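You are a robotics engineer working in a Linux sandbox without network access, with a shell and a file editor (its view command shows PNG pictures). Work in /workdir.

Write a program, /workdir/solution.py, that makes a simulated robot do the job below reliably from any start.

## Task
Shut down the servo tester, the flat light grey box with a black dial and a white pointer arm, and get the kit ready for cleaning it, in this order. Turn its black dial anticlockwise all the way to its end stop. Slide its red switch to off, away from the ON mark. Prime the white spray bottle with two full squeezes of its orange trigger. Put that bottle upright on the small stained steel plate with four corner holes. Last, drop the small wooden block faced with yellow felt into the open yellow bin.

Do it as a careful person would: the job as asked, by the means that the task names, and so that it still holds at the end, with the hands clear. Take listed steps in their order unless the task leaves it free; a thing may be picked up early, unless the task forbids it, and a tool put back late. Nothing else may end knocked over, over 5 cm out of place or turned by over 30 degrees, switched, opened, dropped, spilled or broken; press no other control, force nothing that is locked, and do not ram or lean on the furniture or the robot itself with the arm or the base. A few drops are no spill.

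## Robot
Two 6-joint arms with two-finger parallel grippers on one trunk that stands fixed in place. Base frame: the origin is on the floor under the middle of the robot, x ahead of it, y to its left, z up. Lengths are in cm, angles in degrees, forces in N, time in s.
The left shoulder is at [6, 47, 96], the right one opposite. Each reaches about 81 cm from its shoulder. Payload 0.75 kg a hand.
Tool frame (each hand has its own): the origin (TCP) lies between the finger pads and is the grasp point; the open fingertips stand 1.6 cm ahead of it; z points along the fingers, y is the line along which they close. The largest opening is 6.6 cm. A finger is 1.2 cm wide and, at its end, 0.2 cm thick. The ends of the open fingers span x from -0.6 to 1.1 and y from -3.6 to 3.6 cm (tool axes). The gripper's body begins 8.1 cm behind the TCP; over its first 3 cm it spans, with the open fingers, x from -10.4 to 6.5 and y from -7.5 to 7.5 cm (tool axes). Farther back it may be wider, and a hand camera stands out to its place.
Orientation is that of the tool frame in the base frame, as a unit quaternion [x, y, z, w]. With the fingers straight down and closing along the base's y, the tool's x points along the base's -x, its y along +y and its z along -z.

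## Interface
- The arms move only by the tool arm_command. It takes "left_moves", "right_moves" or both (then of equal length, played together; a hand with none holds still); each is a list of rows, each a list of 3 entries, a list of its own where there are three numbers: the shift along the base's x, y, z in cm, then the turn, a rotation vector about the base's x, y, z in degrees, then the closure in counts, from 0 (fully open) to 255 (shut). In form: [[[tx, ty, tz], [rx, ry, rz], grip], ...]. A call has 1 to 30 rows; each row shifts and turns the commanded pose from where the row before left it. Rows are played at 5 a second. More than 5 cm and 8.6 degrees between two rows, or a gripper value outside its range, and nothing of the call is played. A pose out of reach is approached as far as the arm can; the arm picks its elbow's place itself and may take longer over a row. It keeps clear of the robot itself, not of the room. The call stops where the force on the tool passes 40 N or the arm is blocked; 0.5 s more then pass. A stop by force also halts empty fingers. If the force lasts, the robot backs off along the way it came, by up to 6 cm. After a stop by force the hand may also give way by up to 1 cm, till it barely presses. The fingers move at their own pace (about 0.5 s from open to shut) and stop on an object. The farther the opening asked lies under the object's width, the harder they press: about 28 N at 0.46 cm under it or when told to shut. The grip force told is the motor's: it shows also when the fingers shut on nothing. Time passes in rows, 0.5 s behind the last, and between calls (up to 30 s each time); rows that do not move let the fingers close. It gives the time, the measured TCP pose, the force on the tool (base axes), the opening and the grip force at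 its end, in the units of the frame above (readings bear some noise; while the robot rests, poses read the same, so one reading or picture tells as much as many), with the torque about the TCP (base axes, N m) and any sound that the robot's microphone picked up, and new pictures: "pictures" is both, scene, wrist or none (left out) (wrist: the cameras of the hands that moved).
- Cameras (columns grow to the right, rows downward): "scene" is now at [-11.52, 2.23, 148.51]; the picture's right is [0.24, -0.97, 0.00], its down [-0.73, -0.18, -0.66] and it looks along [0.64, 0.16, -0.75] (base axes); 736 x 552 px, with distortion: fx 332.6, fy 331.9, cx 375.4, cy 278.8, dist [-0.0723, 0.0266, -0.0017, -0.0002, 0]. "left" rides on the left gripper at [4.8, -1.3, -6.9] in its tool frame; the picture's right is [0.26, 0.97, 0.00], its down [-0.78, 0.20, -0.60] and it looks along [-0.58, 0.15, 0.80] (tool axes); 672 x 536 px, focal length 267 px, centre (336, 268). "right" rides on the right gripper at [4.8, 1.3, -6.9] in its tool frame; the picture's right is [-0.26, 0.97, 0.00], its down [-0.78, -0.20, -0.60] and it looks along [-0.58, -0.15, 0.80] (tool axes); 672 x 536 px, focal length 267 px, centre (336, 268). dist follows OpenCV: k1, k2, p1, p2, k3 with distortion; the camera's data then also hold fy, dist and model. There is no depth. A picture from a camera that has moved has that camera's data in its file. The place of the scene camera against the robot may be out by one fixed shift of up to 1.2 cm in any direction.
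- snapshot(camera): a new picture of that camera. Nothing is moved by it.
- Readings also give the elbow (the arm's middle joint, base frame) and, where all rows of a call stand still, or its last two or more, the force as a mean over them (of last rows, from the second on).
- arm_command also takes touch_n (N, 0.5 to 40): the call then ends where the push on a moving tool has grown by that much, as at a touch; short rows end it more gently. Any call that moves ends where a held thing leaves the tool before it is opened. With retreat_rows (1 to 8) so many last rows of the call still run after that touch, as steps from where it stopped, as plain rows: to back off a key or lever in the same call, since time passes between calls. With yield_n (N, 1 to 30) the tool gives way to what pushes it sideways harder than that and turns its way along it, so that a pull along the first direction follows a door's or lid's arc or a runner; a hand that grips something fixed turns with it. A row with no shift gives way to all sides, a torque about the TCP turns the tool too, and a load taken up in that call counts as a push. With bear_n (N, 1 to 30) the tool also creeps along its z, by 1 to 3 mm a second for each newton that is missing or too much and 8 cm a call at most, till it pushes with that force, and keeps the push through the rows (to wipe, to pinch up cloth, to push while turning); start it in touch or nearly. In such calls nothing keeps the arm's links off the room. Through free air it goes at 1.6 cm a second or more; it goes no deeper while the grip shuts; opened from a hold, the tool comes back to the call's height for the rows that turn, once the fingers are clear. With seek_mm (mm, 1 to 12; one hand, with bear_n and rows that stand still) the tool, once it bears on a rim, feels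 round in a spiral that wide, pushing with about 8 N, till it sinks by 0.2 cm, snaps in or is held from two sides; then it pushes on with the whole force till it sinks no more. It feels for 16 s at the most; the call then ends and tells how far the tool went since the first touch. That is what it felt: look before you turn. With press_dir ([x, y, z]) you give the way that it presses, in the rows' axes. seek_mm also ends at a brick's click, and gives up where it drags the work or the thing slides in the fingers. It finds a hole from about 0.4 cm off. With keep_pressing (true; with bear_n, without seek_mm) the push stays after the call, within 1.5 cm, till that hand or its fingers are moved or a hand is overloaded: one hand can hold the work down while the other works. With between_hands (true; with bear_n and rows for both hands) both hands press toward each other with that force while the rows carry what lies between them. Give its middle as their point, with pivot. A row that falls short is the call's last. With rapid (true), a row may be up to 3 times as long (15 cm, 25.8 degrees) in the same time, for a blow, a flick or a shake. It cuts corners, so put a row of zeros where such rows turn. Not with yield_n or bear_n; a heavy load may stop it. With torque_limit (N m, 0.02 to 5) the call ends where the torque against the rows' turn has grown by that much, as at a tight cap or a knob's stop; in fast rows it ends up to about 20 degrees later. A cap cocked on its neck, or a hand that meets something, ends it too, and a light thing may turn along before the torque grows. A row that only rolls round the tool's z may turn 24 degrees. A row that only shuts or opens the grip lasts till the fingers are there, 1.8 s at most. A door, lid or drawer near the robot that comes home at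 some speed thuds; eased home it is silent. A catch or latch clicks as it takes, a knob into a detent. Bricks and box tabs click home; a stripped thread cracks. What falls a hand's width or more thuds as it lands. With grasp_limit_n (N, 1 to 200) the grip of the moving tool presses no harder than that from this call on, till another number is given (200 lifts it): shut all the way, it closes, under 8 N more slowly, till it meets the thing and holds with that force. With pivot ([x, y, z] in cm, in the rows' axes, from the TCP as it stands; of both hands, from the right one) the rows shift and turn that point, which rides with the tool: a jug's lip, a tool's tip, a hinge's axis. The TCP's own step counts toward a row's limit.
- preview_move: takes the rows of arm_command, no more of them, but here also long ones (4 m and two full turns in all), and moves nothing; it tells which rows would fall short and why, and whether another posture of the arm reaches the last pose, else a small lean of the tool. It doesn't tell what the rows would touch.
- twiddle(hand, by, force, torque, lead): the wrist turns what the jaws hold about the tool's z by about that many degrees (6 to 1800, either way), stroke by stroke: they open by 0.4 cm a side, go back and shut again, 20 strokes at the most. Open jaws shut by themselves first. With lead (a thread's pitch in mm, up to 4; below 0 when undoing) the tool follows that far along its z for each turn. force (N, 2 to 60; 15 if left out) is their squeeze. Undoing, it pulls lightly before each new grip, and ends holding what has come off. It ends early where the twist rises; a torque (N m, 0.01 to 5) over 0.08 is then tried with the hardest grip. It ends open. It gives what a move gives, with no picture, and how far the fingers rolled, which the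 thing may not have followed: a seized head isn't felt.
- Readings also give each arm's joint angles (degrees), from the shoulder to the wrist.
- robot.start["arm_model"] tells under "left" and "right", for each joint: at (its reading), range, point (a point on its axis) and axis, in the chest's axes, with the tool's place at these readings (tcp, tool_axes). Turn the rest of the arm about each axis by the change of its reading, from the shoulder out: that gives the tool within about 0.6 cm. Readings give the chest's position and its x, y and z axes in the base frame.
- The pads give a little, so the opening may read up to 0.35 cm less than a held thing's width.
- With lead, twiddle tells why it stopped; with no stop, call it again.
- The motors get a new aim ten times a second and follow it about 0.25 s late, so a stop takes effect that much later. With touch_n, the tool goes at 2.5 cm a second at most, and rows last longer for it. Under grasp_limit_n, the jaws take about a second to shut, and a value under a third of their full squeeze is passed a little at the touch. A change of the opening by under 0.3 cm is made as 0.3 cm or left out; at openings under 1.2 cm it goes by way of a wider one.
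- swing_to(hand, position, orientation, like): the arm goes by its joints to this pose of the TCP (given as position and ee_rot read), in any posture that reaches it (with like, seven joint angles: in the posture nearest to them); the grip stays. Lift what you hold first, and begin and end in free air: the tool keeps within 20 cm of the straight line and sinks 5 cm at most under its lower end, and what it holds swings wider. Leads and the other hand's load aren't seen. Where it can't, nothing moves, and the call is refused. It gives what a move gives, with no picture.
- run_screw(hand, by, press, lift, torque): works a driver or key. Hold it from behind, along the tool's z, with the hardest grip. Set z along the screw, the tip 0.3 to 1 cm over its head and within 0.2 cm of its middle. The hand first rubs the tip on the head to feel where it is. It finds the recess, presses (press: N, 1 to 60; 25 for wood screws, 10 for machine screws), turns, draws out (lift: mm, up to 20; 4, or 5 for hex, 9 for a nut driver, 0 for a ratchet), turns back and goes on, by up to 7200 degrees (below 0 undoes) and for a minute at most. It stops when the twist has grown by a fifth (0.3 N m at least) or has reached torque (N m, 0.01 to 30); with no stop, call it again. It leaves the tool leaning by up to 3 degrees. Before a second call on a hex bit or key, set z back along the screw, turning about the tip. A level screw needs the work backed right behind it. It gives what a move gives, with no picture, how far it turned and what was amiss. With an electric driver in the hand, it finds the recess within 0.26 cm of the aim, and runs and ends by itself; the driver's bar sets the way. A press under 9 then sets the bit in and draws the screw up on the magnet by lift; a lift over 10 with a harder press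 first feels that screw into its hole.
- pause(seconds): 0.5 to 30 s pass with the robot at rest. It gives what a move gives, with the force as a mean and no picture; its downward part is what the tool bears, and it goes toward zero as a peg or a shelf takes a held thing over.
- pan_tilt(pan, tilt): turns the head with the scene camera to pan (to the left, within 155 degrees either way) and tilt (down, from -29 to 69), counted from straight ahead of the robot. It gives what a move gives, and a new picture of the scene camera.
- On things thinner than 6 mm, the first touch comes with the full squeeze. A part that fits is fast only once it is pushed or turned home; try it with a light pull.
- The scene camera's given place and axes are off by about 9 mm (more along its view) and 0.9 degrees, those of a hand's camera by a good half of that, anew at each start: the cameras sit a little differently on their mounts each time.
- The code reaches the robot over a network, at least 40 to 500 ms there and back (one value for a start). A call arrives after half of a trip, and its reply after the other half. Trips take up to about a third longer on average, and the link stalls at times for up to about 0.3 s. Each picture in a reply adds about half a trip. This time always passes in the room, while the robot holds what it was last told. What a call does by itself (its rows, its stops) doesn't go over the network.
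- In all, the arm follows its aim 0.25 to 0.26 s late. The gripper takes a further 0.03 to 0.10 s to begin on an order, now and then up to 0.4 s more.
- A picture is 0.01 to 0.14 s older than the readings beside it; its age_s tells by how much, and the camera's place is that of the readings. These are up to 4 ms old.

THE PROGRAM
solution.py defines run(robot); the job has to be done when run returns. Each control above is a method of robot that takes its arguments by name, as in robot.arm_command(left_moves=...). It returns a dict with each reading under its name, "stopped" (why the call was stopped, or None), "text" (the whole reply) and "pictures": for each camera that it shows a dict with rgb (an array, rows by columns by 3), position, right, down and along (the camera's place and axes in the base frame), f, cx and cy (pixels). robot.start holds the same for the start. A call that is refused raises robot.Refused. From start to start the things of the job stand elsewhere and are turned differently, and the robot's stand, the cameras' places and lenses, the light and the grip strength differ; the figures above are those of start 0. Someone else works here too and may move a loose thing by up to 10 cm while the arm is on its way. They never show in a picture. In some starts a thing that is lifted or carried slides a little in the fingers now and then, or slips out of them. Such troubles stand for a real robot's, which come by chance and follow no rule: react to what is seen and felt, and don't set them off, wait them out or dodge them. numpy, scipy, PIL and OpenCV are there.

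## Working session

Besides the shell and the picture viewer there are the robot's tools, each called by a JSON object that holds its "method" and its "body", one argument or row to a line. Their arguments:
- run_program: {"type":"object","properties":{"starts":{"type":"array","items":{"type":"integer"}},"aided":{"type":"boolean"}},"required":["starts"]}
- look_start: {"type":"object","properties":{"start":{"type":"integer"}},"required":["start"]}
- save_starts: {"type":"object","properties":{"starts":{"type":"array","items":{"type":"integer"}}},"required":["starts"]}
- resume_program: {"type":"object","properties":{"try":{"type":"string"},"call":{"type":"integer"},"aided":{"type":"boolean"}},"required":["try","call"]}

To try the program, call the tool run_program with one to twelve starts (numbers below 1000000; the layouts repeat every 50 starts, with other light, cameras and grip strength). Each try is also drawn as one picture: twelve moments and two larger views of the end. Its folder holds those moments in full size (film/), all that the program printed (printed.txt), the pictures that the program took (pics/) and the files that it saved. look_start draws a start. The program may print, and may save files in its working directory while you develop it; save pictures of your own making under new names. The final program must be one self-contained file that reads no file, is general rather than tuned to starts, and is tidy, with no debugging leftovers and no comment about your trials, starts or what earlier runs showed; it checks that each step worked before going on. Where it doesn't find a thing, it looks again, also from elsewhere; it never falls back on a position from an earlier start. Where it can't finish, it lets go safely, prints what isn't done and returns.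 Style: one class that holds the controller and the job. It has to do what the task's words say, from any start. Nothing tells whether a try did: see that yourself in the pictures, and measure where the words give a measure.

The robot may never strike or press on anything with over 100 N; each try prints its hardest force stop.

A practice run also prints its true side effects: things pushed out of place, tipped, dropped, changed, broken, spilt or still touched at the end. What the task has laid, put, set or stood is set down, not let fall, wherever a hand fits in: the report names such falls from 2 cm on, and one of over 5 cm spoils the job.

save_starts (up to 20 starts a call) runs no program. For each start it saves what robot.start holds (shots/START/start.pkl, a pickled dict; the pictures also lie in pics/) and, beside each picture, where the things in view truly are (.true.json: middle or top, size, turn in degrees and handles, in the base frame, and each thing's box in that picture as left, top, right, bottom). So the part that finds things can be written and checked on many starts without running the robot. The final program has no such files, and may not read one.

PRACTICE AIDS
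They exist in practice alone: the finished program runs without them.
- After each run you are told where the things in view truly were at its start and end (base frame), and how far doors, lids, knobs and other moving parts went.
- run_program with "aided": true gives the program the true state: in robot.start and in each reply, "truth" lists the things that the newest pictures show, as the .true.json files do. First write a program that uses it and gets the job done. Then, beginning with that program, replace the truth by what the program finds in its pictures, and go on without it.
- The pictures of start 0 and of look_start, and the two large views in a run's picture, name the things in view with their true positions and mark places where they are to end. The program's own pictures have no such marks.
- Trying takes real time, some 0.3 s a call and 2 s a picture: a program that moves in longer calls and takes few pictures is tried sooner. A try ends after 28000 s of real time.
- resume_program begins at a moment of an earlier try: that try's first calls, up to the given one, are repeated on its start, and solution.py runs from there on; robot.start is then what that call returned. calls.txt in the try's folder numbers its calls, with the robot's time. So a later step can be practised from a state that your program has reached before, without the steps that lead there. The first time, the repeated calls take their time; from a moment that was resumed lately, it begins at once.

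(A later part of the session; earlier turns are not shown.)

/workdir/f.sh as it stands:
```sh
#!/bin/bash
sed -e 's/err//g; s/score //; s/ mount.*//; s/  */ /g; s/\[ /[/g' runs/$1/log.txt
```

{"method": "run_program", "body": {
  "starts": [100,105,106,107,112,114,115,116,119,122,123,124],
  "aided": true
}}

```text
start 100: the program ran to its end; ended at 198 s after 159 calls; force stops 0; side effects: none; picture: runs/039_start100/film.png
truly, at the start (base frame, cm): servo dial middle [47.4, -26.1, 94.3], turned to 80.0 degrees (shut 0.0, open 120.0); servo tester switch middle [45.6, -22.6, 93.8], slid to 1.0 (shut 0.0, open 1.0); flux remover bottle trigger middle [40.7, -3.9, 108.0], turned to -0.0 degrees (shut 0.0, open 20.0); flux remover bottle middle [43.4, -2.6, 101.2], turned 25.0 degrees; steel plate middle [52.0, 12.0, 90.2], turned -90.0 degrees; felt block middle [38.5, 18.0, 91.8], turned -8.0 degrees; parts bin middle [40.4, 33.9, 92.6], turned -176.0 degrees; sweep key middle [44.5, -29.2, 93.4], slid to -0.0 (shut 0.0, open 0.2); servo tester middle [48.0, -30.0, 92.7], turned -90.0 degrees; servo horn middle [48.6, -34.8, 95.8], turned to 20.1 degrees (shut -70.0, open 70.0)
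truly, at the end (base frame, cm): servo dial middle [47.1, -26.6, 94.3], turned to 0.0 degrees (shut 0.0, open 120.0); servo tester switch middle [44.2, -23.1, 93.8], slid to -0.0 (shut 0.0, open 1.0); flux remover bottle trigger middle [47.3, 11.7, 108.5], turned to -0.0 degrees (shut 0.0, open 20.0); flux remover bottle middle [50.3, 12.0, 101.7], turned 5.0 degrees; steel plate middle [52.0, 12.0, 90.2], turned -90.0 degrees; felt block middle [39.6, 33.6, 92.2], turned 1.0 degrees; parts bin middle [40.4, 33.9, 92.6], turned -176.0 degrees; sanding block middle [44.0, 56.0, 91.5], turned -85.0 degrees; vice jaw middle [36.1, 77.0, 97.0], slid to 0.0 (shut 0.0, open 8.0); vice screw bar middle [28.6, 77.0, 94.6], turned to 0.0 degrees (shut 0.0, open 200.0); servo horn middle [48.0, -34.2, 95.8], turned to -60.0 degrees (shut -70.0, open 70.0); sweep key middle [44.2, -29.7, 93.4], slid to -0.0 (shut 0.0, open 0.2); servo tester middle [47.7, -30.5, 92.7], turned -89.0 degrees; printed panel middle [57.0, 56.0, 90.6], turned -87.0 degrees; spare fuse middle [63.0, -50.5, 91.8], turned -90.0 degrees; spare fuse middle [63.0, -55.0, 91.8], turned -90.0 degrees
truly, parts that move: servo dial turns from 0 (shut) to 120 (open) degrees: 80 at the start, -0 to 80 on the way, 0 at the end; servo tester switch slides from 0 (shut) to 10 (open) mm: 10 at the start, -0 to 10 on the way, -0 at the end; flux remover bottle trigger turns from 0 (shut) to 20 (open) degrees: -0 at the start, -0 to 20 on the way, -0 at the end; sweep key slides from 0 (shut) to 2 (open) mm: -0 at the start, -0 to -0 on the way, -0 at the end; servo horn turns from -70 (shut) to 70 (open) degrees: 20.1 at the start, -60 to 20.1 on the way, -60 at the end; test key slides from 0 (shut) to 2 (open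) mm: -0 at the start, -0 to -0 on the way, -0 at the end; vice jaw slides from 0 (shut) to 80 (open) mm: 0 at the start, 0 to 0 on the way, 0 at the end; vice screw bar turns from 0 (shut) to 200 (open) degrees: 0 at the start, 0 to 0 on the way, 0 at the end
All done.

start 105: the program ran to its end; ended at 436 s after 331 calls; force stops 0; side effects: none; picture: runs/039_start105/film.png
truly, at the start (base frame, cm): servo dial middle [62.4, -26.1, 94.3], turned to 80.0 degrees (shut 0.0, open 120.0); servo tester switch middle [60.6, -22.6, 93.8], slid to 1.0 (shut 0.0, open 1.0); flux remover bottle trigger middle [62.6, -17.5, 108.0], turned to -0.0 degrees (shut 0.0, open 20.0); flux remover bottle middle [62.2, -14.5, 101.2], turned 97.0 degrees; steel plate middle [67.0, 12.0, 90.2], turned -90.0 degrees; felt block middle [56.6, 1.4, 91.8], turned 55.0 degrees; parts bin middle [64.1, 32.5, 92.6], turned -56.0 degrees; wire brush middle [56.5, -82.0, 92.0], turned -88.0 degrees
truly, at the end (base frame, cm): servo dial middle [61.3, -26.5, 94.3], turned to 0.0 degrees (shut 0.0, open 120.0); servo tester switch middle [58.4, -23.1, 93.8], slid to -0.0 (shut 0.0, open 1.0); flux remover bottle trigger middle [63.4, 8.7, 108.5], turned to -0.0 degrees (shut 0.0, open 20.0); flux remover bottle middle [64.7, 11.4, 101.7], turned 64.0 degrees; steel plate middle [67.0, 12.0, 90.2], turned -90.0 degrees; felt block middle [65.1, 32.3, 92.2], turned 128.0 degrees; parts bin middle [64.1, 32.5, 92.6], turned -56.0 degrees; vice screw bar middle [43.6, 77.0, 94.6], turned to 0.0 degrees (shut 0.0, open 200.0); vice jaw middle [51.1, 77.0, 97.0], slid to 0.0 (shut 0.0, open 8.0); sanding block middle [59.0, 56.0, 91.5], turned -85.0 degrees
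truly, parts that move: servo dial turns from 0 (shut) to 120 (open) degrees: 80 at the start, 0 to 80 on the way, 0 at the end; servo tester switch slides from 0 (shut) to 10 (open) mm: 10 at the start, -0 to 10 on the way, -0 at the end; flux remover bottle trigger turns from 0 (shut) to 20 (open) degrees: -0 at the start, -0 to 20 on the way, -0 at the end; vice screw bar turns from 0 (shut) to 200 (open) degrees: 0 at the start, 0 to 0 on the way, 0 at the end; vice jaw slides from 0 (shut) to 80 (open) mm: 0 at the start, 0 to 0 on the way, 0 at the end; servo horn turns from -70 (shut) to 70 (open) degrees: 20 at the start, -60 to 20 on the way, -60 at the end; sweep key slides from 0 (shut) to 2 (open) mm: -0 at the start, -0 to -0 on the way, -0 at the end; test key slides from 0 (shut) to 2 (open) mm: -0 at the start, -0 to -0 on the way, -0 at the end
All done.

start 106: the program ran to its end; ended at 232 s after 166 calls; force stops 0; side effects: none; picture: runs/039_start106/film.png
truly, at the start (base frame, cm): servo dial middle [52.4, -31.1, 94.3], turned to 80.0 degrees (shut 0.0, open 120.0); servo tester switch middle [50.6, -27.6, 93.8], slid to 1.0 (shut 0.0, open 1.0); flux remover bottle trigger middle [53.8, -14.1, 108.0], turned to -0.0 degrees (shut 0.0, open 20.0); flux remover bottle middle [51.4, -12.1, 101.2], turned 139.0 degrees; steel plate middle [57.0, 3.7, 90.2], turned -100.0 degrees; felt block middle [43.3, 19.7, 91.8], turned 69.0 degrees; parts bin middle [62.4, 30.4, 92.6], turned -7.0 degrees; sanding block middle [49.0, 51.0, 91.5], turned -85.0 degrees; vice screw bar middle [33.6, 72.0, 94.6], turned to 0.0 degrees (shut 0.0, open 200.0); vice jaw middle [41.1, 72.0, 97.0], slid to 0.0 (shut 0.0, open 8.0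); sweep key middle [49.5, -34.2, 93.4], slid to -0.0 (shut 0.0, open 0.2); servo tester middle [53.0, -35.0, 92.7], turned -90.0 degrees; servo horn middle [53.6, -39.8, 95.8], turned to 20.1 degrees (shut -70.0, open 70.0); printed panel middle [62.0, 51.0, 90.6], turned -87.0 degrees
truly, at the end (base frame, cm): servo dial middle [51.1, -31.5, 94.3], turned to 0.0 degrees (shut 0.0, open 120.0); servo tester switch middle [48.1, -28.2, 93.8], slid to -0.0 (shut 0.0, open 1.0); flux remover bottle trigger middle [59.9, 0.6, 108.5], turned to -0.0 degrees (shut 0.0, open 20.0); flux remover bottle middle [57.6, 2.7, 101.7], turned 138.0 degrees; steel plate middle [57.0, 3.7, 90.2], turned -100.0 degrees; felt block middle [62.0, 30.5, 92.2], turned 174.0 degrees; parts bin middle [62.4, 30.4, 92.6], turned -7.0 degrees; vice screw bar middle [33.6, 72.0, 94.6], turned to 0.0 degrees (shut 0.0, open 200.0); vice jaw middle [41.1, 72.0, 97.0], slid to 0.0 (shut 0.0, open 8.0); sanding block middle [49.0, 51.0, 91.5], turned -85.0 degrees; servo horn middle [52.5, -39.0, 95.8], turned to -60.0 degrees (shut -70.0, open 70.0); sweep key middle [48.5, -34.8, 93.4], slid to -0.0 (shut 0.0, open 0.2); servo tester middle [52.0, -35.3, 92.7], turned -86.0 degrees; printed panel middle [62.0, 51.0, 90.6], turned -87.0 degrees
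truly, parts that move: servo dial turns from 0 (shut) to 120 (open) degrees: 80 at the start, 0 to 80 on the way, 0 at the end; servo tester switch slides from 0 (shut) to 10 (open) mm: 10 at the start, -0 to 10 on the way, -0 at the end; flux remover bottle trigger turns from 0 (shut) to 20 (open) degrees: -0 at the start, -0 to 20 on the way, -0 at the end; vice screw bar turns from 0 (shut) to 200 (open) degrees: 0 at the start, 0 to 0 on the way, 0 at the end; vice jaw slides from 0 (shut) to 80 (open) mm: 0 at the start, 0 to 0 on the way, 0 at the end; sweep key slides from 0 (shut) to 2 (open) mm: -0 at the start, -0 to -0 on the way, -0 at the end; servo horn turns from -70 (shut) to 70 (open) degrees: 20.1 at the start, -60 to 20.1 on the way, -60 at the end; test key slides from 0 (shut) to 2 (open) mm: -0 at the start, -0 to -0 on the way, -0 at the end
All done.

start 107: the program ran to its end; ended at 230 s after 191 calls; force stops 0; side effects: none; picture: runs/039_start107/film.png
truly, at the start (base frame, cm): servo dial middle [42.4, -31.1, 94.3], turned to 80.0 degrees (shut 0.0, open 120.0); servo tester switch middle [40.6, -27.6, 93.8], slid to 1.0 (shut 0.0, open 1.0); flux remover bottle trigger middle [46.5, -13.7, 108.0], turned to -0.0 degrees (shut 0.0, open 20.0); flux remover bottle middle [48.7, -15.8, 101.2], turned -44.0 degrees; steel plate middle [43.1, 0.7, 90.2], turned 35.0 degrees; felt block middle [34.0, 16.6, 91.8], turned -35.0 degrees; parts bin middle [47.3, 27.5, 92.6], turned -144.0 degrees; sanding block middle [39.0, 51.0, 91.5], turned -85.0 degrees; sweep key middle [39.5, -34.2, 93.4], slid to -0.0 (shut 0.0, open 0.2); vice jaw middle [31.1, 72.0, 97.0], slid to 0.0 (shut 0.0, open 8.0); servo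 horn middle [43.6, -39.8, 95.8], turned to 20.1 degrees (shut -70.0, open 70.0); servo tester middle [43.0, -35.0, 92.7], turned -90.0 degrees; vice screw bar middle [23.6, 72.0, 94.6], turned to 0.0 degrees (shut 0.0, open 200.0); printed panel middle [52.0, 51.0, 90.6], turned -87.0 degrees; servo middle [60.6, 53.0, 92.0], turned -96.0 degrees; servo middle [60.6, 60.5, 92.0], turned -88.0 degrees
truly, at the end (base frame, cm): servo dial middle [42.3, -31.5, 94.3], turned to 0.0 degrees (shut 0.0, open 120.0); servo tester switch middle [39.5, -28.0, 93.8], slid to 0.0 (shut 0.0, open 1.0); flux remover bottle trigger middle [40.4, 3.5, 108.5], turned to -0.0 degrees (shut 0.0, open 20.0); flux remover bottle middle [42.5, 1.2, 101.7], turned -47.0 degrees; steel plate middle [43.1, 0.7, 90.2], turned 35.0 degrees; felt block middle [46.1, 26.6, 92.2], turned 36.0 degrees; parts bin middle [47.3, 27.5, 92.6], turned -145.0 degrees; sanding block middle [39.0, 51.0, 91.5], turned -85.0 degrees; vice jaw middle [31.1, 72.0, 97.0], slid to 0.0 (shut 0.0, open 8.0); servo horn middle [43.2, -39.1, 95.8], turned to -60.0 degrees (shut -70.0, open 70.0); vice screw bar middle [23.6, 72.0, 94.6], turned to 0.0 degrees (shut 0.0, open 200.0); sweep key middle [39.4, -34.6, 93.4], slid to -0.0 (shut 0.0, open 0.2); servo tester middle [42.9, -35.4, 92.7], turned -90.0 degrees; printed panel middle [52.0, 51.0, 90.6], turned -87.0 degrees; test key middle [57.9, -46.0, 93.0], slid to -0.0 (shut 0.0, open 0.2); spare fuse middle [58.0, -55.5, 91.8], turned -90.0 degrees
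truly, parts that move: servo dial turns from 0 (shut) to 120 (open) degrees: 80 at the start, -0 to 80.4 on the way, 0 at the end; servo tester switch slides from 0 (shut) to 10 (open) mm: 10 at the start, -0 to 10 on the way, 0 at the end; flux remover bottle trigger turns from 0 (shut) to 20 (open) degrees: -0 at the start, -0 to 20 on the way, -0 at the end; sweep key slides from 0 (shut) to 2 (open) mm: -0 at the start, -0 to -0 on the way, -0 at the end; vice jaw slides from 0 (shut) to 80 (open) mm: 0 at the start, 0 to 0 on the way, 0 at the end; servo horn turns from -70 (shut) to 70 (open) degrees: 20.1 at the start, -60 to 20.3 on the way, -60 at the end; vice screw bar turns from 0 (shut) to 200 (open) degrees: 0 at the start, 0 to 0 on the way, 0 at the end; test key slides from 0 (shut) to 2 (open) mm: -0 at the start, -0 to -0 on the way, -0 at the end
Setback (turn the dial to its stop): stopped in row 5 (right hand): the held thing left the tool; the commanded pose is now the measured one
All done.

start 112: the program ran to its end; ended at 204 s after 161 calls; force stops 0; side effects: none; picture: runs/039_start112/film.png
truly, at the start (base frame, cm): servo dial middle [42.4, -31.1, 94.3], turned to 80.0 degrees (shut 0.0, open 120.0); servo tester switch middle [40.6, -27.6, 93.8], slid to 1.0 (shut 0.0, open 1.0); flux remover bottle trigger middle [32.6, -14.7, 108.0], turned to -0.0 degrees (shut 0.0, open 20.0); flux remover bottle middle [32.7, -17.8, 101.2], turned -88.0 degrees; steel plate middle [47.0, 7.0, 90.2], turned -90.0 degrees; felt block middle [37.1, -4.8, 91.8], turned 122.0 degrees; parts bin middle [37.5, 22.0, 92.6], turned -37.0 degrees; sweep key middle [39.5, -34.2, 93.4], slid to -0.0 (shut 0.0, open 0.2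); sanding block middle [39.0, 51.0, 91.5], turned -85.0 degrees; servo horn middle [43.6, -39.8, 95.8], turned to 20.1 degrees (shut -70.0, open 70.0); servo tester middle [43.0, -35.0, 92.7], turned -90.0 degrees; vice jaw middle [31.1, 72.0, 97.0], slid to 0.0 (shut 0.0, open 8.0); vice screw bar middle [23.6, 72.0, 94.6], turned to 0.0 degrees (shut 0.0, open 200.0); printed panel middle [52.0, 51.0, 90.6], turned -87.0 degrees; servo middle [60.7, 53.0, 92.0], turned -96.0 degrees; test key middle [57.9, -46.0, 93.0], slid to -0.0 (shut 0.0, open 0.2)
truly, at the end (base frame, cm): servo dial middle [42.3, -31.0, 94.3], turned to 0.0 degrees (shut 0.0, open 120.0); servo tester switch middle [39.5, -27.5, 93.8], slid to -0.0 (shut 0.0, open 1.0); flux remover bottle trigger middle [46.6, 11.0, 108.5], turned to -0.0 degrees (shut 0.0, open 20.0); flux remover bottle middle [46.5, 8.0, 101.7], turned -91.0 degrees; steel plate middle [47.0, 7.0, 90.2], turned -90.0 degrees; felt block middle [38.4, 21.5, 92.2], turned 142.0 degrees; parts bin middle [37.5, 22.0, 92.6], turned -37.0 degrees; sanding block middle [39.0, 51.0, 91.5], turned -85.0 degrees; vice jaw middle [31.1, 72.0, 97.0], slid to 0.0 (shut 0.0, open 8.0); servo horn middle [43.2, -38.6, 95.8], turned to -60.0 degrees (shut -70.0, open 70.0); vice screw bar middle [23.6, 72.0, 94.6], turned to 0.0 degrees (shut 0.0, open 200.0); sweep key middle [39.4, -34.1, 93.4], slid to -0.0 (shut 0.0, open 0.2); servo tester middle [42.9, -34.8, 92.7], turned -90.0 degrees; printed panel middle [52.0, 51.0, 90.6], turned -87.0 degrees; test key middle [57.9, -46.0, 93.0], slid to -0.0 (shut 0.0, open 0.2); spare fuse middle [58.0, -55.5, 91.8], turned -90.0 degrees
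truly, parts that move: servo dial turns from 0 (shut) to 120 (open) degrees: 80 at the start, -0 to 80.4 on the way, 0 at the end; servo tester switch slides from 0 (shut) to 10 (open) mm: 10 at the start, -0 to 10 on the way, -0 at the end; flux remover bottle trigger turns from 0 (shut) to 20 (open) degrees: -0 at the start, -0 to 20 on the way, -0 at the end; sweep key slides from 0 (shut) to 2 (open) mm: -0 at the start, -0 to -0 on the way, -0 at the end; servo horn turns from -70 (shut) to 70 (open) degrees: 20.1 at the start, -60 to 20.2 on the way, -60 at the end; vice jaw slides from 0 (shut) to 80 (open) mm: 0 at the start, 0 to 0 on the way, 0 at the end; vice screw bar turns from 0 (shut) to 200 (open) degrees: 0 at the start, 0 to 0 on the way, 0 at the end; test key slides from 0 (shut) to 2 (open) mm: -0 at the start, -0 to -0 on the way, -0 at the end
All done.

start 114: the program ran to its end; ended at 192 s after 157 calls; force stops 0; side effects: none; picture: runs/039_start114/film.png
truly, at the start (base frame, cm): servo dial middle [37.4, -36.1, 94.3], turned to 80.0 degrees (shut 0.0, open 120.0); servo tester switch middle [35.6, -32.6, 93.8], slid to 1.0 (shut 0.0, open 1.0); flux remover bottle middle [47.2, -11.2, 101.2], turned 175.0 degrees; steel plate middle [42.0, 2.0, 90.2], turned -90.0 degrees; felt block middle [30.5, 5.7, 91.8], turned -19.0 degrees; parts bin middle [40.8, 24.2, 92.6], turned 83.0 degrees; sanding block middle [34.0, 46.0, 91.5], turned -85.0 degrees; sweep key middle [34.5, -39.2, 93.4], slid to -0.0 (shut 0.0, open 0.2); servo horn middle [38.6, -44.8, 95.8], turned to 20.1 degrees (shut -70.0, open 70.0); vice jaw middle [26.1, 67.0, 97.0], slid to 0.0 (shut 0.0, open 8.0); servo tester middle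 [38.0, -40.0, 92.7], turned -90.0 degrees; printed panel middle [47.0, 46.0, 90.6], turned -87.0 degrees; vice screw bar middle [18.6, 67.0, 94.6], turned to 0.0 degrees (shut 0.0, open 200.0); servo middle [55.7, 48.0, 92.0], turned -96.0 degrees; servo middle [55.7, 55.5, 92.0], turned -88.0 degrees; servo middle [55.7, 63.0, 92.0], turned -80.0 degrees
truly, at the end (base frame, cm): servo dial middle [37.0, -36.1, 94.3], turned to 0.0 degrees (shut 0.0, open 120.0); servo tester switch middle [34.3, -32.6, 93.8], slid to 0.0 (shut 0.0, open 1.0); flux remover bottle trigger middle [46.3, 2.1, 108.5], turned to -0.0 degrees (shut 0.0, open 20.0); flux remover bottle middle [43.2, 2.2, 101.7], turned 180.0 degrees; steel plate middle [42.0, 2.0, 90.2], turned -90.0 degrees; felt block middle [40.0, 24.1, 92.2], turned -96.0 degrees; parts bin middle [40.8, 24.2, 92.6], turned 83.0 degrees; servo horn middle [37.9, -43.7, 95.8], turned to -60.0 degrees (shut -70.0, open 70.0); vice jaw middle [26.1, 67.0, 97.0], slid to 0.0 (shut 0.0, open 8.0); sanding block middle [34.0, 46.0, 91.5], turned -85.0 degrees; sweep key middle [34.1, -39.2, 93.4], slid to -0.0 (shut 0.0, open 0.2); vice screw bar middle [18.6, 67.0, 94.6], turned to 0.0 degrees (shut 0.0, open 200.0); servo tester middle [37.6, -40.0, 92.7], turned -90.0 degrees; printed panel middle [47.0, 46.0, 90.6], turned -87.0 degrees; test key middle [52.9, -51.0, 93.0], slid to -0.0 (shut 0.0, open 0.2); spare fuse middle [53.0, -60.5, 91.8], turned -90.0 degrees
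truly, parts that move: servo dial turns from 0 (shut) to 120 (open) degrees: 80 at the start, 0 to 80.3 on the way, 0 at the end; servo tester switch slides from 0 (shut) to 10 (open) mm: 10 at the start, -0 to 10 on the way, 0 at the end; sweep key slides from 0 (shut) to 2 (open) mm: -0 at the start, -0 to -0 on the way, -0 at the end; servo horn turns from -70 (shut) to 70 (open) degrees: 20.1 at the start, -60 to 20.1 on the way, -60 at the end; vice jaw slides from 0 (shut) to 80 (open) mm: 0 at the start, 0 to 0 on the way, 0 at the end; vice screw bar turns from 0 (shut) to 200 (open) degrees: 0 at the start, 0 to 0 on the way, 0 at the end; test key slides from 0 (shut) to 2 (open) mm: -0 at the start, -0 to -0 on the way, -0 at the end; flux remover bottle trigger turns from 0 (shut) to 20 (open) degrees: -0 at the start, -0 to 20 on the way, -0 at the end
All done.

start 115: the program ran to its end; ended at 737 s after 523 calls; force stops 0; side effects: none; picture: runs/039_start115/film.png
truly, at the start (base frame, cm): servo dial middle [52.4, -31.1, 94.3], turned to 80.0 degrees (shut 0.0, open 120.0); servo tester switch middle [50.6, -27.6, 93.8], slid to 1.0 (shut 0.0, open 1.0); flux remover bottle trigger middle [47.1, -21.7, 108.0], turned to -0.0 degrees (shut 0.0, open 20.0); flux remover bottle middle [46.9, -18.7, 101.2], turned 93.0 degrees; steel plate middle [55.8, 5.1, 90.2], turned -81.0 degrees; felt block middle [43.5, -1.3, 91.8], turned 112.0 degrees; parts bin middle [45.0, 24.0, 92.6], turned 26.0 degrees; sanding block middle [49.0, 51.0, 91.5], turned -85.0 degrees; vice screw bar middle [33.6, 72.0, 94.6], turned to 0.0 degrees (shut 0.0, open 200.0); vice jaw middle [41.1, 72.0, 97.0], slid to 0.0 (shut 0.0, open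 8.0); sweep key middle [49.5, -34.2, 93.4], slid to -0.0 (shut 0.0, open 0.2); servo tester middle [53.0, -35.0, 92.7], turned -90.0 degrees; servo horn middle [53.6, -39.8, 95.8], turned to 20.1 degrees (shut -70.0, open 70.0); printed panel middle [62.0, 51.0, 90.6], turned -87.0 degrees
truly, at the end (base frame, cm): servo dial middle [51.7, -31.3, 94.3], turned to 0.0 degrees (shut 0.0, open 120.0); servo tester switch middle [48.8, -27.8, 93.8], slid to -0.0 (shut 0.0, open 1.0); flux remover bottle trigger middle [58.4, 3.1, 108.5], turned to -0.0 degrees (shut 0.0, open 20.0); flux remover bottle middle [56.3, 5.4, 101.7], turned 133.0 degrees; steel plate middle [55.8, 5.1, 90.2], turned -81.0 degrees; felt block middle [46.0, 24.6, 92.2], turned 26.0 degrees; parts bin middle [45.0, 24.0, 92.6], turned 26.0 degrees; vice screw bar middle [33.6, 72.0, 94.6], turned to 0.0 degrees (shut 0.0, open 200.0); vice jaw middle [41.1, 72.0, 97.0], slid to 0.0 (shut 0.0, open 8.0); sanding block middle [49.0, 51.0, 91.5], turned -85.0 degrees; servo horn middle [52.6, -38.9, 95.8], turned to -60.0 degrees (shut -70.0, open 70.0); sweep key middle [48.8, -34.4, 93.4], slid to -0.0 (shut 0.0, open 0.2); servo tester middle [52.3, -35.2, 92.7], turned -90.0 degrees; printed panel middle [62.0, 51.0, 90.6], turned -87.0 degrees
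truly, parts that move: servo dial turns from 0 (shut) to 120 (open) degrees: 80 at the start, -0 to 80 on the way, 0 at the end; servo tester switch slides from 0 (shut) to 10 (open) mm: 10 at the start, -0 to 10 on the way, -0 at the end; flux remover bottle trigger turns from 0 (shut) to 20 (open) degrees: -0 at the start, -0 to 20 on the way, -0 at the end; vice screw bar turns from 0 (shut) to 200 (open) degrees: 0 at the start, 0 to 0 on the way, 0 at the end; vice jaw slides from 0 (shut) to 80 (open) mm: 0 at the start, 0 to 0 on the way, 0 at the end; sweep key slides from 0 (shut) to 2 (open) mm: -0 at the start, -0 to -0 on the way, -0 at the end; servo horn turns from -70 (shut) to 70 (open) degrees: 20.1 at the start, -60 to 20.1 on the way, -60 at the end; test key slides from 0 (shut) to 2 (open) mm: -0 at the start, -0 to -0 on the way, -0 at the end
Setback (drop the block into the bin): the bin is not where it was
Setback (drop the block into the bin): the bin is not where it was
Setback (drop the block into the bin): the bin is not where it was
Setback (drop the block into the bin): the bin is 10 cm from where it seemed to be
Setback (drop the block into the bin): the bin is 10 cm from where it seemed to be
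Setback (drop the block into the bin): the bin is not where it was
Setback (drop the block into the bin): the bin is not where it was
Setback (drop the block into the bin): the bin is not where it was
All done.

start 116: the program ran to its end; ended at 374 s after 304 calls; force stops 0; side effects: none; picture: runs/039_start116/film.png
truly, at the start (base frame, cm): servo dial middle [57.4, -26.1, 94.3], turned to 80.0 degrees (shut 0.0, open 120.0); servo tester switch middle [55.6, -22.6, 93.8], slid to 1.0 (shut 0.0, open 1.0); flux remover bottle middle [56.8, -13.5, 101.2], turned 160.0 degrees; steel plate middle [63.2, 6.8, 90.2], turned 4.0 degrees; felt block middle [48.4, 0.9, 91.8], turned -135.0 degrees; parts bin middle [59.6, 39.7, 92.6], turned -133.0 degrees; wire brush middle [51.5, -82.0, 92.0], turned -88.0 degrees
truly, at the end (base frame, cm): servo dial middle [56.3, -26.9, 94.3], turned to 0.0 degrees (shut 0.0, open 120.0); servo tester switch middle [53.2, -23.6, 93.8], slid to -0.0 (shut 0.0, open 1.0); flux remover bottle middle [64.2, 5.8, 101.7], turned 176.0 degrees; steel plate middle [63.2, 6.8, 90.2], turned 4.0 degrees; felt block middle [59.6, 40.4, 92.2], turned 50.0 degrees; parts bin middle [59.7, 39.6, 92.6], turned -133.0 degrees; vice screw bar middle [38.6, 77.0, 94.6], turned to 0.0 degrees (shut 0.0, open 200.0); vice jaw middle [46.1, 77.0, 97.0], slid to 0.0 (shut 0.0, open 8.0); sanding block middle [54.0, 56.0, 91.5], turned -85.0 degrees; servo horn middle [57.8, -34.4, 95.8], turned to -60.0 degrees (shut -70.0, open 70.0); sweep key middle [53.7, -30.2, 93.4], slid to -0.0 (shut 0.0, open 0.2); servo tester middle [57.2, -30.7, 92.7], turned -85.0 degrees
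truly, parts that move: servo dial turns from 0 (shut) to 120 (open) degrees: 80 at the start, 0 to 80.4 on the way, 0 at the end; servo tester switch slides from 0 (shut) to 10 (open) mm: 10 at the start, -0 to 10 on the way, -0 at the end; servo horn turns from -70 (shut) to 70 (open) degrees: 20 at the start, -60 to 20.2 on the way, -60 at the end; sweep key slides from 0 (shut) to 2 (open) mm: -0 at the start, -0 to -0 on the way, -0 at the end; vice screw bar turns from 0 (shut) to 200 (open) degrees: 0 at the start, 0 to 0 on the way, 0 at the end; vice jaw slides from 0 (shut) to 80 (open) mm: 0 at the start, 0 to 0 on the way, 0 at the end; flux remover bottle trigger turns from 0 (shut) to 20 (open) degrees: -0 at the start, -0 to 20 on the way, -0 at the end; test key slides from 0 (shut) to 2 (open) mm: -0 at the start, -0 to -0 on the way, -0 at the end
All done.

start 119: the program ran to its end; ended at 257 s after 216 calls; force stops 0; side effects: none; picture: runs/039_start119/film.png
truly, at the start (base frame, cm): servo dial middle [52.4, -21.1, 94.3], turned to 80.0 degrees (shut 0.0, open 120.0); servo tester switch middle [50.6, -17.6, 93.8], slid to 1.0 (shut 0.0, open 1.0); flux remover bottle trigger middle [43.0, 10.1, 108.0], turned to -0.0 degrees (shut 0.0, open 20.0); flux remover bottle middle [42.6, 7.0, 101.2], turned -97.0 degrees; steel plate middle [57.4, 5.3, 90.2], turned -79.0 degrees; felt block middle [43.8, 23.4, 91.8], turned 24.0 degrees; parts bin middle [46.8, 36.6, 92.6], turned 56.0 degrees; servo horn middle [53.6, -29.8, 95.8], turned to 20.1 degrees (shut -70.0, open 70.0); sweep key middle [49.5, -24.2, 93.4], slid to -0.0 (shut 0.0, open 0.2); servo tester middle [53.0, -25.0, 92.7], turned -90.0 degrees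; wire brush middle [46.5, -77.0, 92.0], turned -88.0 degrees; spare fuse middle [68.0, -45.5, 91.8], turned -90.0 degrees
truly, at the end (base frame, cm): servo dial middle [51.9, -21.5, 94.3], turned to 0.0 degrees (shut 0.0, open 120.0); servo tester switch middle [48.9, -18.1, 93.8], slid to -0.0 (shut 0.0, open 1.0); flux remover bottle trigger middle [51.2, 8.4, 108.5], turned to -0.0 degrees (shut 0.0, open 20.0); flux remover bottle middle [52.8, 5.8, 101.7], turned -61.0 degrees; steel plate middle [57.4, 5.3, 90.2], turned -79.0 degrees; felt block middle [47.1, 36.6, 92.2], turned 56.0 degrees; parts bin middle [46.8, 36.6, 92.6], turned 56.0 degrees; sanding block middle [49.0, 61.0, 91.5], turned -85.0 degrees; vice screw bar middle [33.6, 82.0, 94.6], turned to 0.0 degrees (shut 0.0, open 200.0); vice jaw middle [41.1, 82.0, 97.0], slid to 0.0 (shut 0.0, open 8.0); servo horn middle [53.0, -29.1, 95.8], turned to -60.0 degrees (shut -70.0, open 70.0); wire brush middle [46.5, -77.0, 92.0], turned -88.0 degrees; sweep key middle [49.1, -24.7, 93.4], slid to -0.0 (shut 0.0, open 0.2); servo tester middle [52.6, -25.4, 92.7], turned -88.0 degrees; printed panel middle [62.0, 61.0, 90.6], turned -87.0 degrees
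truly, parts that move: servo dial turns from 0 (shut) to 120 (open) degrees: 80 at the start, -0 to 80 on the way, 0 at the end; servo tester switch slides from 0 (shut) to 10 (open) mm: 10 at the start, -0 to 10 on the way, -0 at the end; flux remover bottle trigger turns from 0 (shut) to 20 (open) degrees: -0 at the start, -0 to 20 on the way, -0 at the end; servo horn turns from -70 (shut) to 70 (open) degrees: 20.1 at the start, -60 to 20.1 on the way, -60 at the end; sweep key slides from 0 (shut) to 2 (open) mm: -0 at the start, -0 to -0 on the way, -0 at the end; vice screw bar turns from 0 (shut) to 200 (open) degrees: 0 at the start, 0 to 0 on the way, 0 at the end; test key slides from 0 (shut) to 2 (open) mm: -0 at the start, -0 to -0 on the way, -0 at the end; output key slides from 0 (shut) to 2 (open) mm: -0 at the start, -0 to -0 on the way, -0 at the end
All done.

start 122: the program ran to its end; ended at 450 s after 285 calls; force stops 0; side effects: none; picture: runs/039_start122/film.png
truly, at the start (base frame, cm): servo dial middle [57.4, -26.1, 94.3], turned to 80.0 degrees (shut 0.0, open 120.0); servo tester switch middle [55.6, -22.6, 93.8], slid to 1.0 (shut 0.0, open 1.0); flux remover bottle trigger middle [56.7, -0.9, 108.0], turned to -0.0 degrees (shut 0.0, open 20.0); flux remover bottle middle [59.8, -0.8, 101.2], turned 1.0 degrees; steel plate middle [62.0, 12.0, 90.2], turned -90.0 degrees; felt block middle [49.4, 12.1, 91.8], turned 91.0 degrees; parts bin middle [54.1, 35.2, 92.6], turned 46.0 degrees; wire brush middle [51.5, -82.0, 92.0], turned -88.0 degrees
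truly, at the end (base frame, cm): servo dial middle [57.2, -26.8, 94.3], turned to 0.0 degrees (shut 0.0, open 120.0); servo tester switch middle [54.2, -23.4, 93.8], slid to -0.0 (shut 0.0, open 1.0); flux remover bottle trigger middle [57.8, 11.9, 108.5], turned to -0.0 degrees (shut 0.0, open 20.0); flux remover bottle middle [60.8, 12.6, 101.7], turned 14.0 degrees; steel plate middle [62.0, 12.0, 90.2], turned -90.0 degrees; felt block middle [53.9, 35.2, 92.2], turned -134.0 degrees; parts bin middle [54.1, 35.2, 92.6], turned 46.0 degrees; vice screw bar middle [38.6, 77.0, 94.6], turned to 0.0 degrees (shut 0.0, open 200.0); vice jaw middle [46.1, 77.0, 97.0], slid to 0.0 (shut 0.0, open 8.0); sanding block middle [54.0, 56.0, 91.5], turned -85.0 degrees; servo horn middle [58.3, -34.4, 95.8], turned to -60.0 degrees (shut -70.0, open 70.0); sweep key middle [54.4, -30.0, 93.4], slid to -0.0 (shut 0.0, open 0.2)
truly, parts that move: servo dial turns from 0 (shut) to 120 (open) degrees: 80 at the start, -0 to 80 on the way, 0 at the end; servo tester switch slides from 0 (shut) to 10 (open) mm: 10 at the start, -0 to 10 on the way, -0 at the end; flux remover bottle trigger turns from 0 (shut) to 20 (open) degrees: -0 at the start, -0 to 20 on the way, -0 at the end; servo horn turns from -70 (shut) to 70 (open) degrees: 20 at the start, -60 to 20 on the way, -60 at the end; sweep key slides from 0 (shut) to 2 (open) mm: -0 at the start, -0 to -0 on the way, -0 at the end; vice screw bar turns from 0 (shut) to 200 (open) degrees: 0 at the start, 0 to 0 on the way, 0 at the end; vice jaw slides from 0 (shut) to 80 (open) mm: 0 at the start, 0 to 0 on the way, 0 at the end; test key slides from 0 (shut) to 2 (open) mm: -0 at the start, -0 to -0 on the way, -0 at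 the end
Setback (prime the bottle): no way to carry it there
All done.

start 123: the program ran to its end; ended at 320 s after 208 calls; force stops 0; side effects: none; picture: runs/039_start123/film.png
truly, at the start (base frame, cm): servo dial middle [62.4, -31.1, 94.3], turned to 80.0 degrees (shut 0.0, open 120.0); servo tester switch middle [60.6, -27.6, 93.8], slid to 1.0 (shut 0.0, open 1.0); flux remover bottle trigger middle [61.8, -10.0, 108.0], turned to -0.0 degrees (shut 0.0, open 20.0); flux remover bottle middle [64.5, -11.5, 101.2], turned -30.0 degrees; steel plate middle [67.0, 7.0, 90.2], turned -90.0 degrees; felt block middle [52.8, 13.4, 91.8], turned -178.0 degrees; parts bin middle [61.4, 34.1, 92.6], turned 62.0 degrees
truly, at the end (base frame, cm): servo dial middle [61.7, -31.0, 94.3], turned to 0.0 degrees (shut 0.0, open 120.0); servo tester switch middle [58.7, -27.7, 93.8], slid to -0.0 (shut 0.0, open 1.0); flux remover bottle trigger middle [64.2, 10.1, 108.5], turned to -0.0 degrees (shut 0.0, open 20.0); flux remover bottle middle [65.9, 7.5, 101.7], turned -55.0 degrees; steel plate middle [67.0, 7.0, 90.2], turned -90.0 degrees; felt block middle [62.5, 34.5, 92.2], turned -118.0 degrees; parts bin middle [61.5, 34.1, 92.6], turned 61.0 degrees; vice screw bar middle [43.6, 72.0, 94.6], turned to 0.0 degrees (shut 0.0, open 200.0); vice jaw middle [51.1, 72.0, 97.0], slid to 0.0 (shut 0.0, open 8.0); sanding block middle [59.0, 51.0, 91.5], turned -85.0 degrees; sweep key middle [59.1, -34.3, 93.4], slid to -0.0 (shut 0.0, open 0.2); servo horn middle [63.2, -38.5, 95.8], turned to -60.0 degrees (shut -70.0, open 70.0)
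truly, parts that move: servo dial turns from 0 (shut) to 120 (open) degrees: 80 at the start, 0 to 80 on the way, 0 at the end; servo tester switch slides from 0 (shut) to 10 (open) mm: 10 at the start, -0 to 10 on the way, -0 at the end; flux remover bottle trigger turns from 0 (shut) to 20 (open) degrees: -0 at the start, -0 to 20 on the way, -0 at the end; servo horn turns from -70 (shut) to 70 (open) degrees: 20 at the start, -60 to 20 on the way, -60 at the end; sweep key slides from 0 (shut) to 2 (open) mm: -0 at the start, -0 to -0 on the way, -0 at the end; vice jaw slides from 0 (shut) to 80 (open) mm: 0 at the start, 0 to 0 on the way, 0 at the end; vice screw bar turns from 0 (shut) to 200 (open) degrees: 0 at the start, 0 to 0 on the way, 0 at the end; test key slides from 0 (shut) to 2 (open) mm: -0 at the start, -0 to -0 on the way, -0 at the end
All done.

start 124: the program ran to its end; ended at 577 s after 267 calls; force stops 0; side effects: none; picture: runs/039_start124/film.png
truly, at the start (base frame, cm): servo dial middle [62.4, -31.1, 94.3], turned to 80.0 degrees (shut 0.0, open 120.0); servo tester switch middle [60.6, -27.6, 93.8], slid to 1.0 (shut 0.0, open 1.0); flux remover bottle trigger middle [70.0, -14.7, 108.0], turned to -0.0 degrees (shut 0.0, open 20.0); flux remover bottle middle [69.4, -11.7, 101.2], turned 102.0 degrees; steel plate middle [65.4, 4.3, 90.2], turned -90.0 degrees; felt block middle [55.3, 0.3, 91.8], turned 89.0 degrees; parts bin middle [58.8, 30.2, 92.6], turned 146.0 degrees; vice screw bar middle [43.6, 72.0, 94.6], turned to 0.0 degrees (shut 0.0, open 200.0); vice jaw middle [51.1, 72.0, 97.0], slid to 0.0 (shut 0.0, open 8.0); sanding block middle [59.0, 51.0, 91.5], turned -85.0 degrees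; sweep key middle [59.5, -34.2, 93.4], slid to -0.0 (shut 0.0, open 0.2); servo tester middle [63.0, -35.0, 92.7], turned -90.0 degrees
truly, at the end (base frame, cm): servo dial middle [61.8, -31.7, 94.3], turned to 0.0 degrees (shut 0.0, open 120.0); servo tester switch middle [58.9, -28.3, 93.8], slid to -0.0 (shut 0.0, open 1.0); flux remover bottle trigger middle [66.8, 0.3, 108.5], turned to -0.0 degrees (shut 0.0, open 20.0); flux remover bottle middle [65.4, 3.1, 101.7], turned 116.0 degrees; steel plate middle [65.4, 4.3, 90.2], turned -90.0 degrees; felt block middle [59.8, 29.5, 92.2], turned 145.0 degrees; parts bin middle [58.8, 30.2, 92.6], turned 146.0 degrees; vice screw bar middle [43.6, 72.0, 94.6], turned to 0.0 degrees (shut 0.0, open 200.0); vice jaw middle [51.1, 72.0, 97.0], slid to 0.0 (shut 0.0, open 8.0); sanding block middle [59.0, 51.0, 91.5], turned -85.0 degrees; sweep key middle [58.9, -34.9, 93.4], slid to -0.0 (shut 0.0, open 0.2); servo horn middle [62.8, -39.3, 95.8], turned to -60.0 degrees (shut -70.0, open 70.0)
truly, parts that move: servo dial turns from 0 (shut) to 120 (open) degrees: 80 at the start, -0 to 80.5 on the way, 0 at the end; servo tester switch slides from 0 (shut) to 10 (open) mm: 10 at the start, -0 to 10 on the way, -0 at the end; flux remover bottle trigger turns from 0 (shut) to 20 (open) degrees: -0 at the start, -0 to 20 on the way, -0 at the end; vice screw bar turns from 0 (shut) to 200 (open) degrees: 0 at the start, 0 to 0 on the way, 0 at the end; vice jaw slides from 0 (shut) to 80 (open) mm: 0 at the start, 0 to 0 on the way, 0 at the end; sweep key slides from 0 (shut) to 2 (open) mm: -0 at the start, -0 to -0 on the way, -0 at the end; servo horn turns from -70 (shut) to 70 (open) degrees: 20 at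 the start, -60 to 20.3 on the way, -60 at the end; test key slides from 0 (shut) to 2 (open) mm: -0 at the start, -0 to -0 on the way, -0 at the end
Setback (put the bottle on the plate): no hand gets at it
Setback (put the bottle on the plate): no hand gets at it
Setback (put the bottle on the plate): no hand gets at it
Setback (put the bottle on the plate): no hand gets at it
Setback (put the bottle on the plate): no hand gets at it
All done.
```

```bash
cd /workdir && ./f.sh 039_start119 | awk '/== put the bottle/{p=1} p' | cut -c1-260 | grep -v "carried\| load " | head -60
```

```text
112.1 [92] == put the bottle on the plate
115.2 [95] survey 2.8s bottle 0.43 (0.3 1.3 0.0 y7 t0) block 0.80 (-1.6 1.8 0.0 y1 t0) bin 0.89 (-1.8 2.5 0.0 y2 t0) tester 0.38 (-0.5 -1.2 0.0 y2 t0) plate 0.25 (-1.5 0.7 0.0 y1 t0)
117.9 [97] survey 0.7s bottle 0.42 (0.3 1.3 0.0 y8 t0) block 0.80 (-1.6 1.8 0.0 y1 t0) bin 0.84 (-1.9 2.5 0.0 y2 t0) tester 0.36 (-0.4 -1.2 0.0 y2 t0) plate 0.45 (-0.4 0.1 0.0 y1 t0)
117.9 [97] plan bottle left flip 1 cost 0.65 heading -1 lean 88 [83. 13. 112. -93. 82. 125.] goal [57. 5.]
125.6 [103] look bottle 0.58 seen 0.97 (-0.2 0.5 -0.0 y3 t0) d [-0.85 0.45 -0. -4.84] skew [0. 0.8 0.1 -1.8 0.1 0.6]
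128.3 [106] look bottle 0.59 seen 0.86 (-0.0 0.6 0.0 y3 t0) d [0.16 -0.14 0. -0.44] skew [-0.1 0.9 -0. -2.3 -0.2 0.6]
129.7 [108] look bottle 0.55 seen 0.66 (-0.0 0.4 0.0 y2 t0) d [-0.2 -0.01 -0. -0.54] skew [-0. 0.9 -0. -2.1 -0. 0.8]
133.6 [112] closed in, miss [-0. 0.11 0.01] [0.1 -0.3 -0. ] true [42.6 9. 101.2] yaw -99.0 tilt 0
135.7 [114] pinch gap 2.52
 [115] MOVED bottle [42.5 8.8 101.3] > [43.1 7.3 103.7] yaw -99.0 > -100.0 1
137.1 [115] lifted 2.5 gap 2.52
 [116] MOVED bottle [43.1 7.3 103.7] > [56.7 4.9 105.4] yaw -100.0 > -94.0 1
 [118] MOVED bottle [56.7 4.9 105.4] > [56.7 4.5 103.7] yaw -94.0 > -94.0 1
 [119] MOVED bottle [56.7 4.5 103.7] > [56.9 4.7 102.7] yaw -94.0 > -93.0 1
 [120] MOVED bottle [56.9 4.7 102.7] > [56.7 4.6 101.8] yaw -93.0 > -94.0 1
144.8 [120] slow move miss [0.06 0. -0.67] gap 2.52
146.2 [121] -> False
161.2 [136] == put the bottle on the plate
161.2 [137] survey 0.6s bottle 0.34 (0.5 -0.0 0.5 y2 t0) block 0.81 (-1.9 0.9 0.0 y2 t0) bin 0.87 (-2.2 1.7 0.0 y2 t0) tester 0.36 (-0.8 -2.1 0.0 y2 t0) plate 0.57 (-1.3 0.1 0.0 y-3 t0)
161.2 [138] survey 0.6s bottle 0.34 (0.6 -0.1 0.5 y1 t0) block 0.80 (-1.9 0.9 0.0 y2 t0) bin 0.82 (-2.2 1.7 0.0 y2 t0) tester 0.38 (-0.8 -2.1 0.0 y2 t0) plate 0.51 (-1.4 0.4 0.0 y-3 t0)
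161.2 [138] -> True
161.2 [138] == drop the block into the bin
161.2 [139] survey 1.9s bottle 0.31 (1.7 0.1 0.5 y4 t0) block 0.81 (-1.9 0.9 0.0 y1 t0) bin 0.83 (-2.2 1.7 0.0 y2 t0) tester 0.37 (-0.8 -2.1 0.0 y2 t0) plate 0.54 (-1.4 0.5 0.0 y-4 t0)
161.2 [140] survey 1.7s bottle 0.33 (2.3 0.3 0.5 y27 t0) block 0.85 (-1.9 0.9 0.0 y1 t0) bin 0.84 (-2.2 1.7 0.0 y2 t0) tester 0.37 (-0.8 -2.1 0.0 y2 t0) plate 0.44 (-1.4 0.5 0.0 y-4 t0)
161.2 [140] plan block left flip 1 cost 0.05 heading 25 lean 0 [32. 13. 74. -0. 93. 57.] goal [45. 38.]
170.2 [144] look block 0.69 seen 1.00 (-1.3 0.1 -0.0 y2 t0) d [-0.28 1.01 -0.03 0.38] skew [1. 0.6 -0.5 -1.1 2.7 0.1]
173.0 [147] look block 0.73 seen 1.00 (-1.0 -0.1 -0.0 y2 t0) d [-0.17 0.31 0.01 0.1 ] skew [0.9 0.4 -0.3 -0.4 2.3 0.1]
174.5 [149] look block 0.61 seen 1.00 (-0.4 0.0 -0.0 y2 t0) d [-0.52 0.12 0. -0.28] skew [0.6 0.3 -0.2 -0.1 1.1 0.1]
180.8 [156] closed in, miss [-0.03 0.06 -0.09] [0.2 -0. -0.1] 
183.4 [158] pinch gap 4.41
 [159] MOVED block [43.9 23.3 91.9] > [43.8 23.4 94.1] yaw 24.0 > 24.0 0
184.8 [159] lifted 2.3 gap 4.41
 [160] MOVED block [43.8 23.4 94.1] > [46.6 37.4 101.5] yaw 24.0 > 57.0 1
190.8 [162] look bin 0.79 seen 0.34 (-0.5 0.2 0.0 y2 t0) d [0.42 0.52 0. -0.12] skew [0.4 0.6 -0.2 -0.6 0.6 0.1]
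 [163] MOVED block [46.7 37.4 101.5] > [46.9 36.5 98.6] yaw 57.0 > 56.0 5
192.6 [164] look bin 0.79 seen 0.36 (-0.3 0.3 0.0 y2 t0) d [-0.22 0.03 0. 0.01] skew [0.2 0.5 -0.2 -0.5 0.2 0.3]
 [165] MOVED block [46.9 36.5 98.5] > [46.6 36.6 96.4] yaw 56.0 > 57.0 5
 [167] MOVED block [46.8 36.6 96.3] > [47.1 36.6 92.2] yaw 57.0 > 56.0 0
198.4 [170] look bin 0.80 seen 1.00 (-0.3 0.5 -0.0 y2 t0) d [-0.15 -0. -0. -0.02] skew [0.1 0.5 -0.2 -0.5 -0.1 0.3]
 bin_filled True
198.4 [170] -> True
203.8 [173] == see that the bottle still stands on the plate
203.8 [174] survey 2.9s bottle 0.35 (4.1 -1.2 0.5 y15 t0) block 0.00 (-0.6 0.3 0.0 y2 t0) bin 0.23 (-0.3 0.3 0.0 y2 t0) tester 0.38 (1.1 -3.4 0.0 y2 t0) plate 0.44 (0.5 -0.8 0.0 y-4 t0)
203.8 [175] survey 3.1s bottle 0.39 (4.1 -1.2 0.5 y13 t0) block 0.00 (-0.6 0.3 0.0 y2 t0) bin 0.19 (-0.3 0.3 0.0 y2 t0) tester 0.36 (1.1 -3.4 0.0 y2 t0) plate 0.41 (0.5 -0.9 0.0 y-3 t0)
203.8 [176] survey 1.9s bottle 0.36 (4.1 -1.2 0.5 y13 t0) block 0.00 (-0.6 0.3 0.0 y2 t0) bin 0.19 (-0.3 0.3 0.0 y2 t0) tester 0.38 (1.1 -3.4 0.0 y2 t0) plate 0.51 (0.5 -0.9 0.0 y-4 t0)
203.8 [176] plan bottle right flip -1 cost 2.48 heading 54 lean 88 [34. 22. 98. -38. -33. 33.] goal [58. 4.]
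218.9 [182] look bottle 0.50 seen 0.87 (1.7 0.1 0.5 y1 t0) d [1.59 2.15 -0.01 -11.6 ] skew [-0.5 -0.9 0.1 1.3 -0.9 2.9]
222.4 [185] look bottle 0.69 seen 0.90 (0.8 -0.2 0.5 y0 t0) d [-0.26 0.9 -0. -0.77] skew [-0.7 -0.7 0.3 0.3 -1.3 4. ]
223.8 [187] look bottle 0.47 seen 0.86 (0.7 -0.2 0.5 y0 t0) d [-0.01 0.09 0. 0.19] skew [-0.7 -0.7 0.3 0.1 -1.3 4.1]
230.5 [194] closed in, miss [-0.08 -0.07 0.05] [0.1 -0.1 0.2] true [56.6 4.7 101.7] yaw -94.0 tilt 0
233.2 [196] pinch gap 2.66
 [197] MOVED bottle [56.5 4.7 101.7] > [57. 5.2 104.3] yaw -94.0 > -94.0 0
234.6 [197] lifted 2.6 gap 2.66
 [198] MOVED bottle [57. 5.2 104.3] > [53. 5.7 105.5] yaw -94.0 > -61.0 2
 [200] MOVED bottle [53. 5.7 105.5] > [52.9 5.8 103. ] yaw -61.0 > -60.0 1
 [202] MOVED bottle [52.8 5.9 102.8] > [52.8 5.9 101.8] yaw -60.0 > -61.0 1
242.3 [202] slow move miss [0.05 0. -0.8 ] gap 2.66
243.3 [203] -> False
257.0 [215] == see that the bottle still stands on the plate
257.0 [216] survey 3.2s bottle 0.35 (-0.3 -0.3 0.5 y1 t0) block 0.00 (-4.0 1.4 0.0 y2 t0) bin 0.19 (-3.7 1.3 0.0 y2 t0) tester 0.36 (-2.3 -2.4 0.0 y2 t0) plate 0.42 (-2.3 -1.1 0.0 y1 t0)
```

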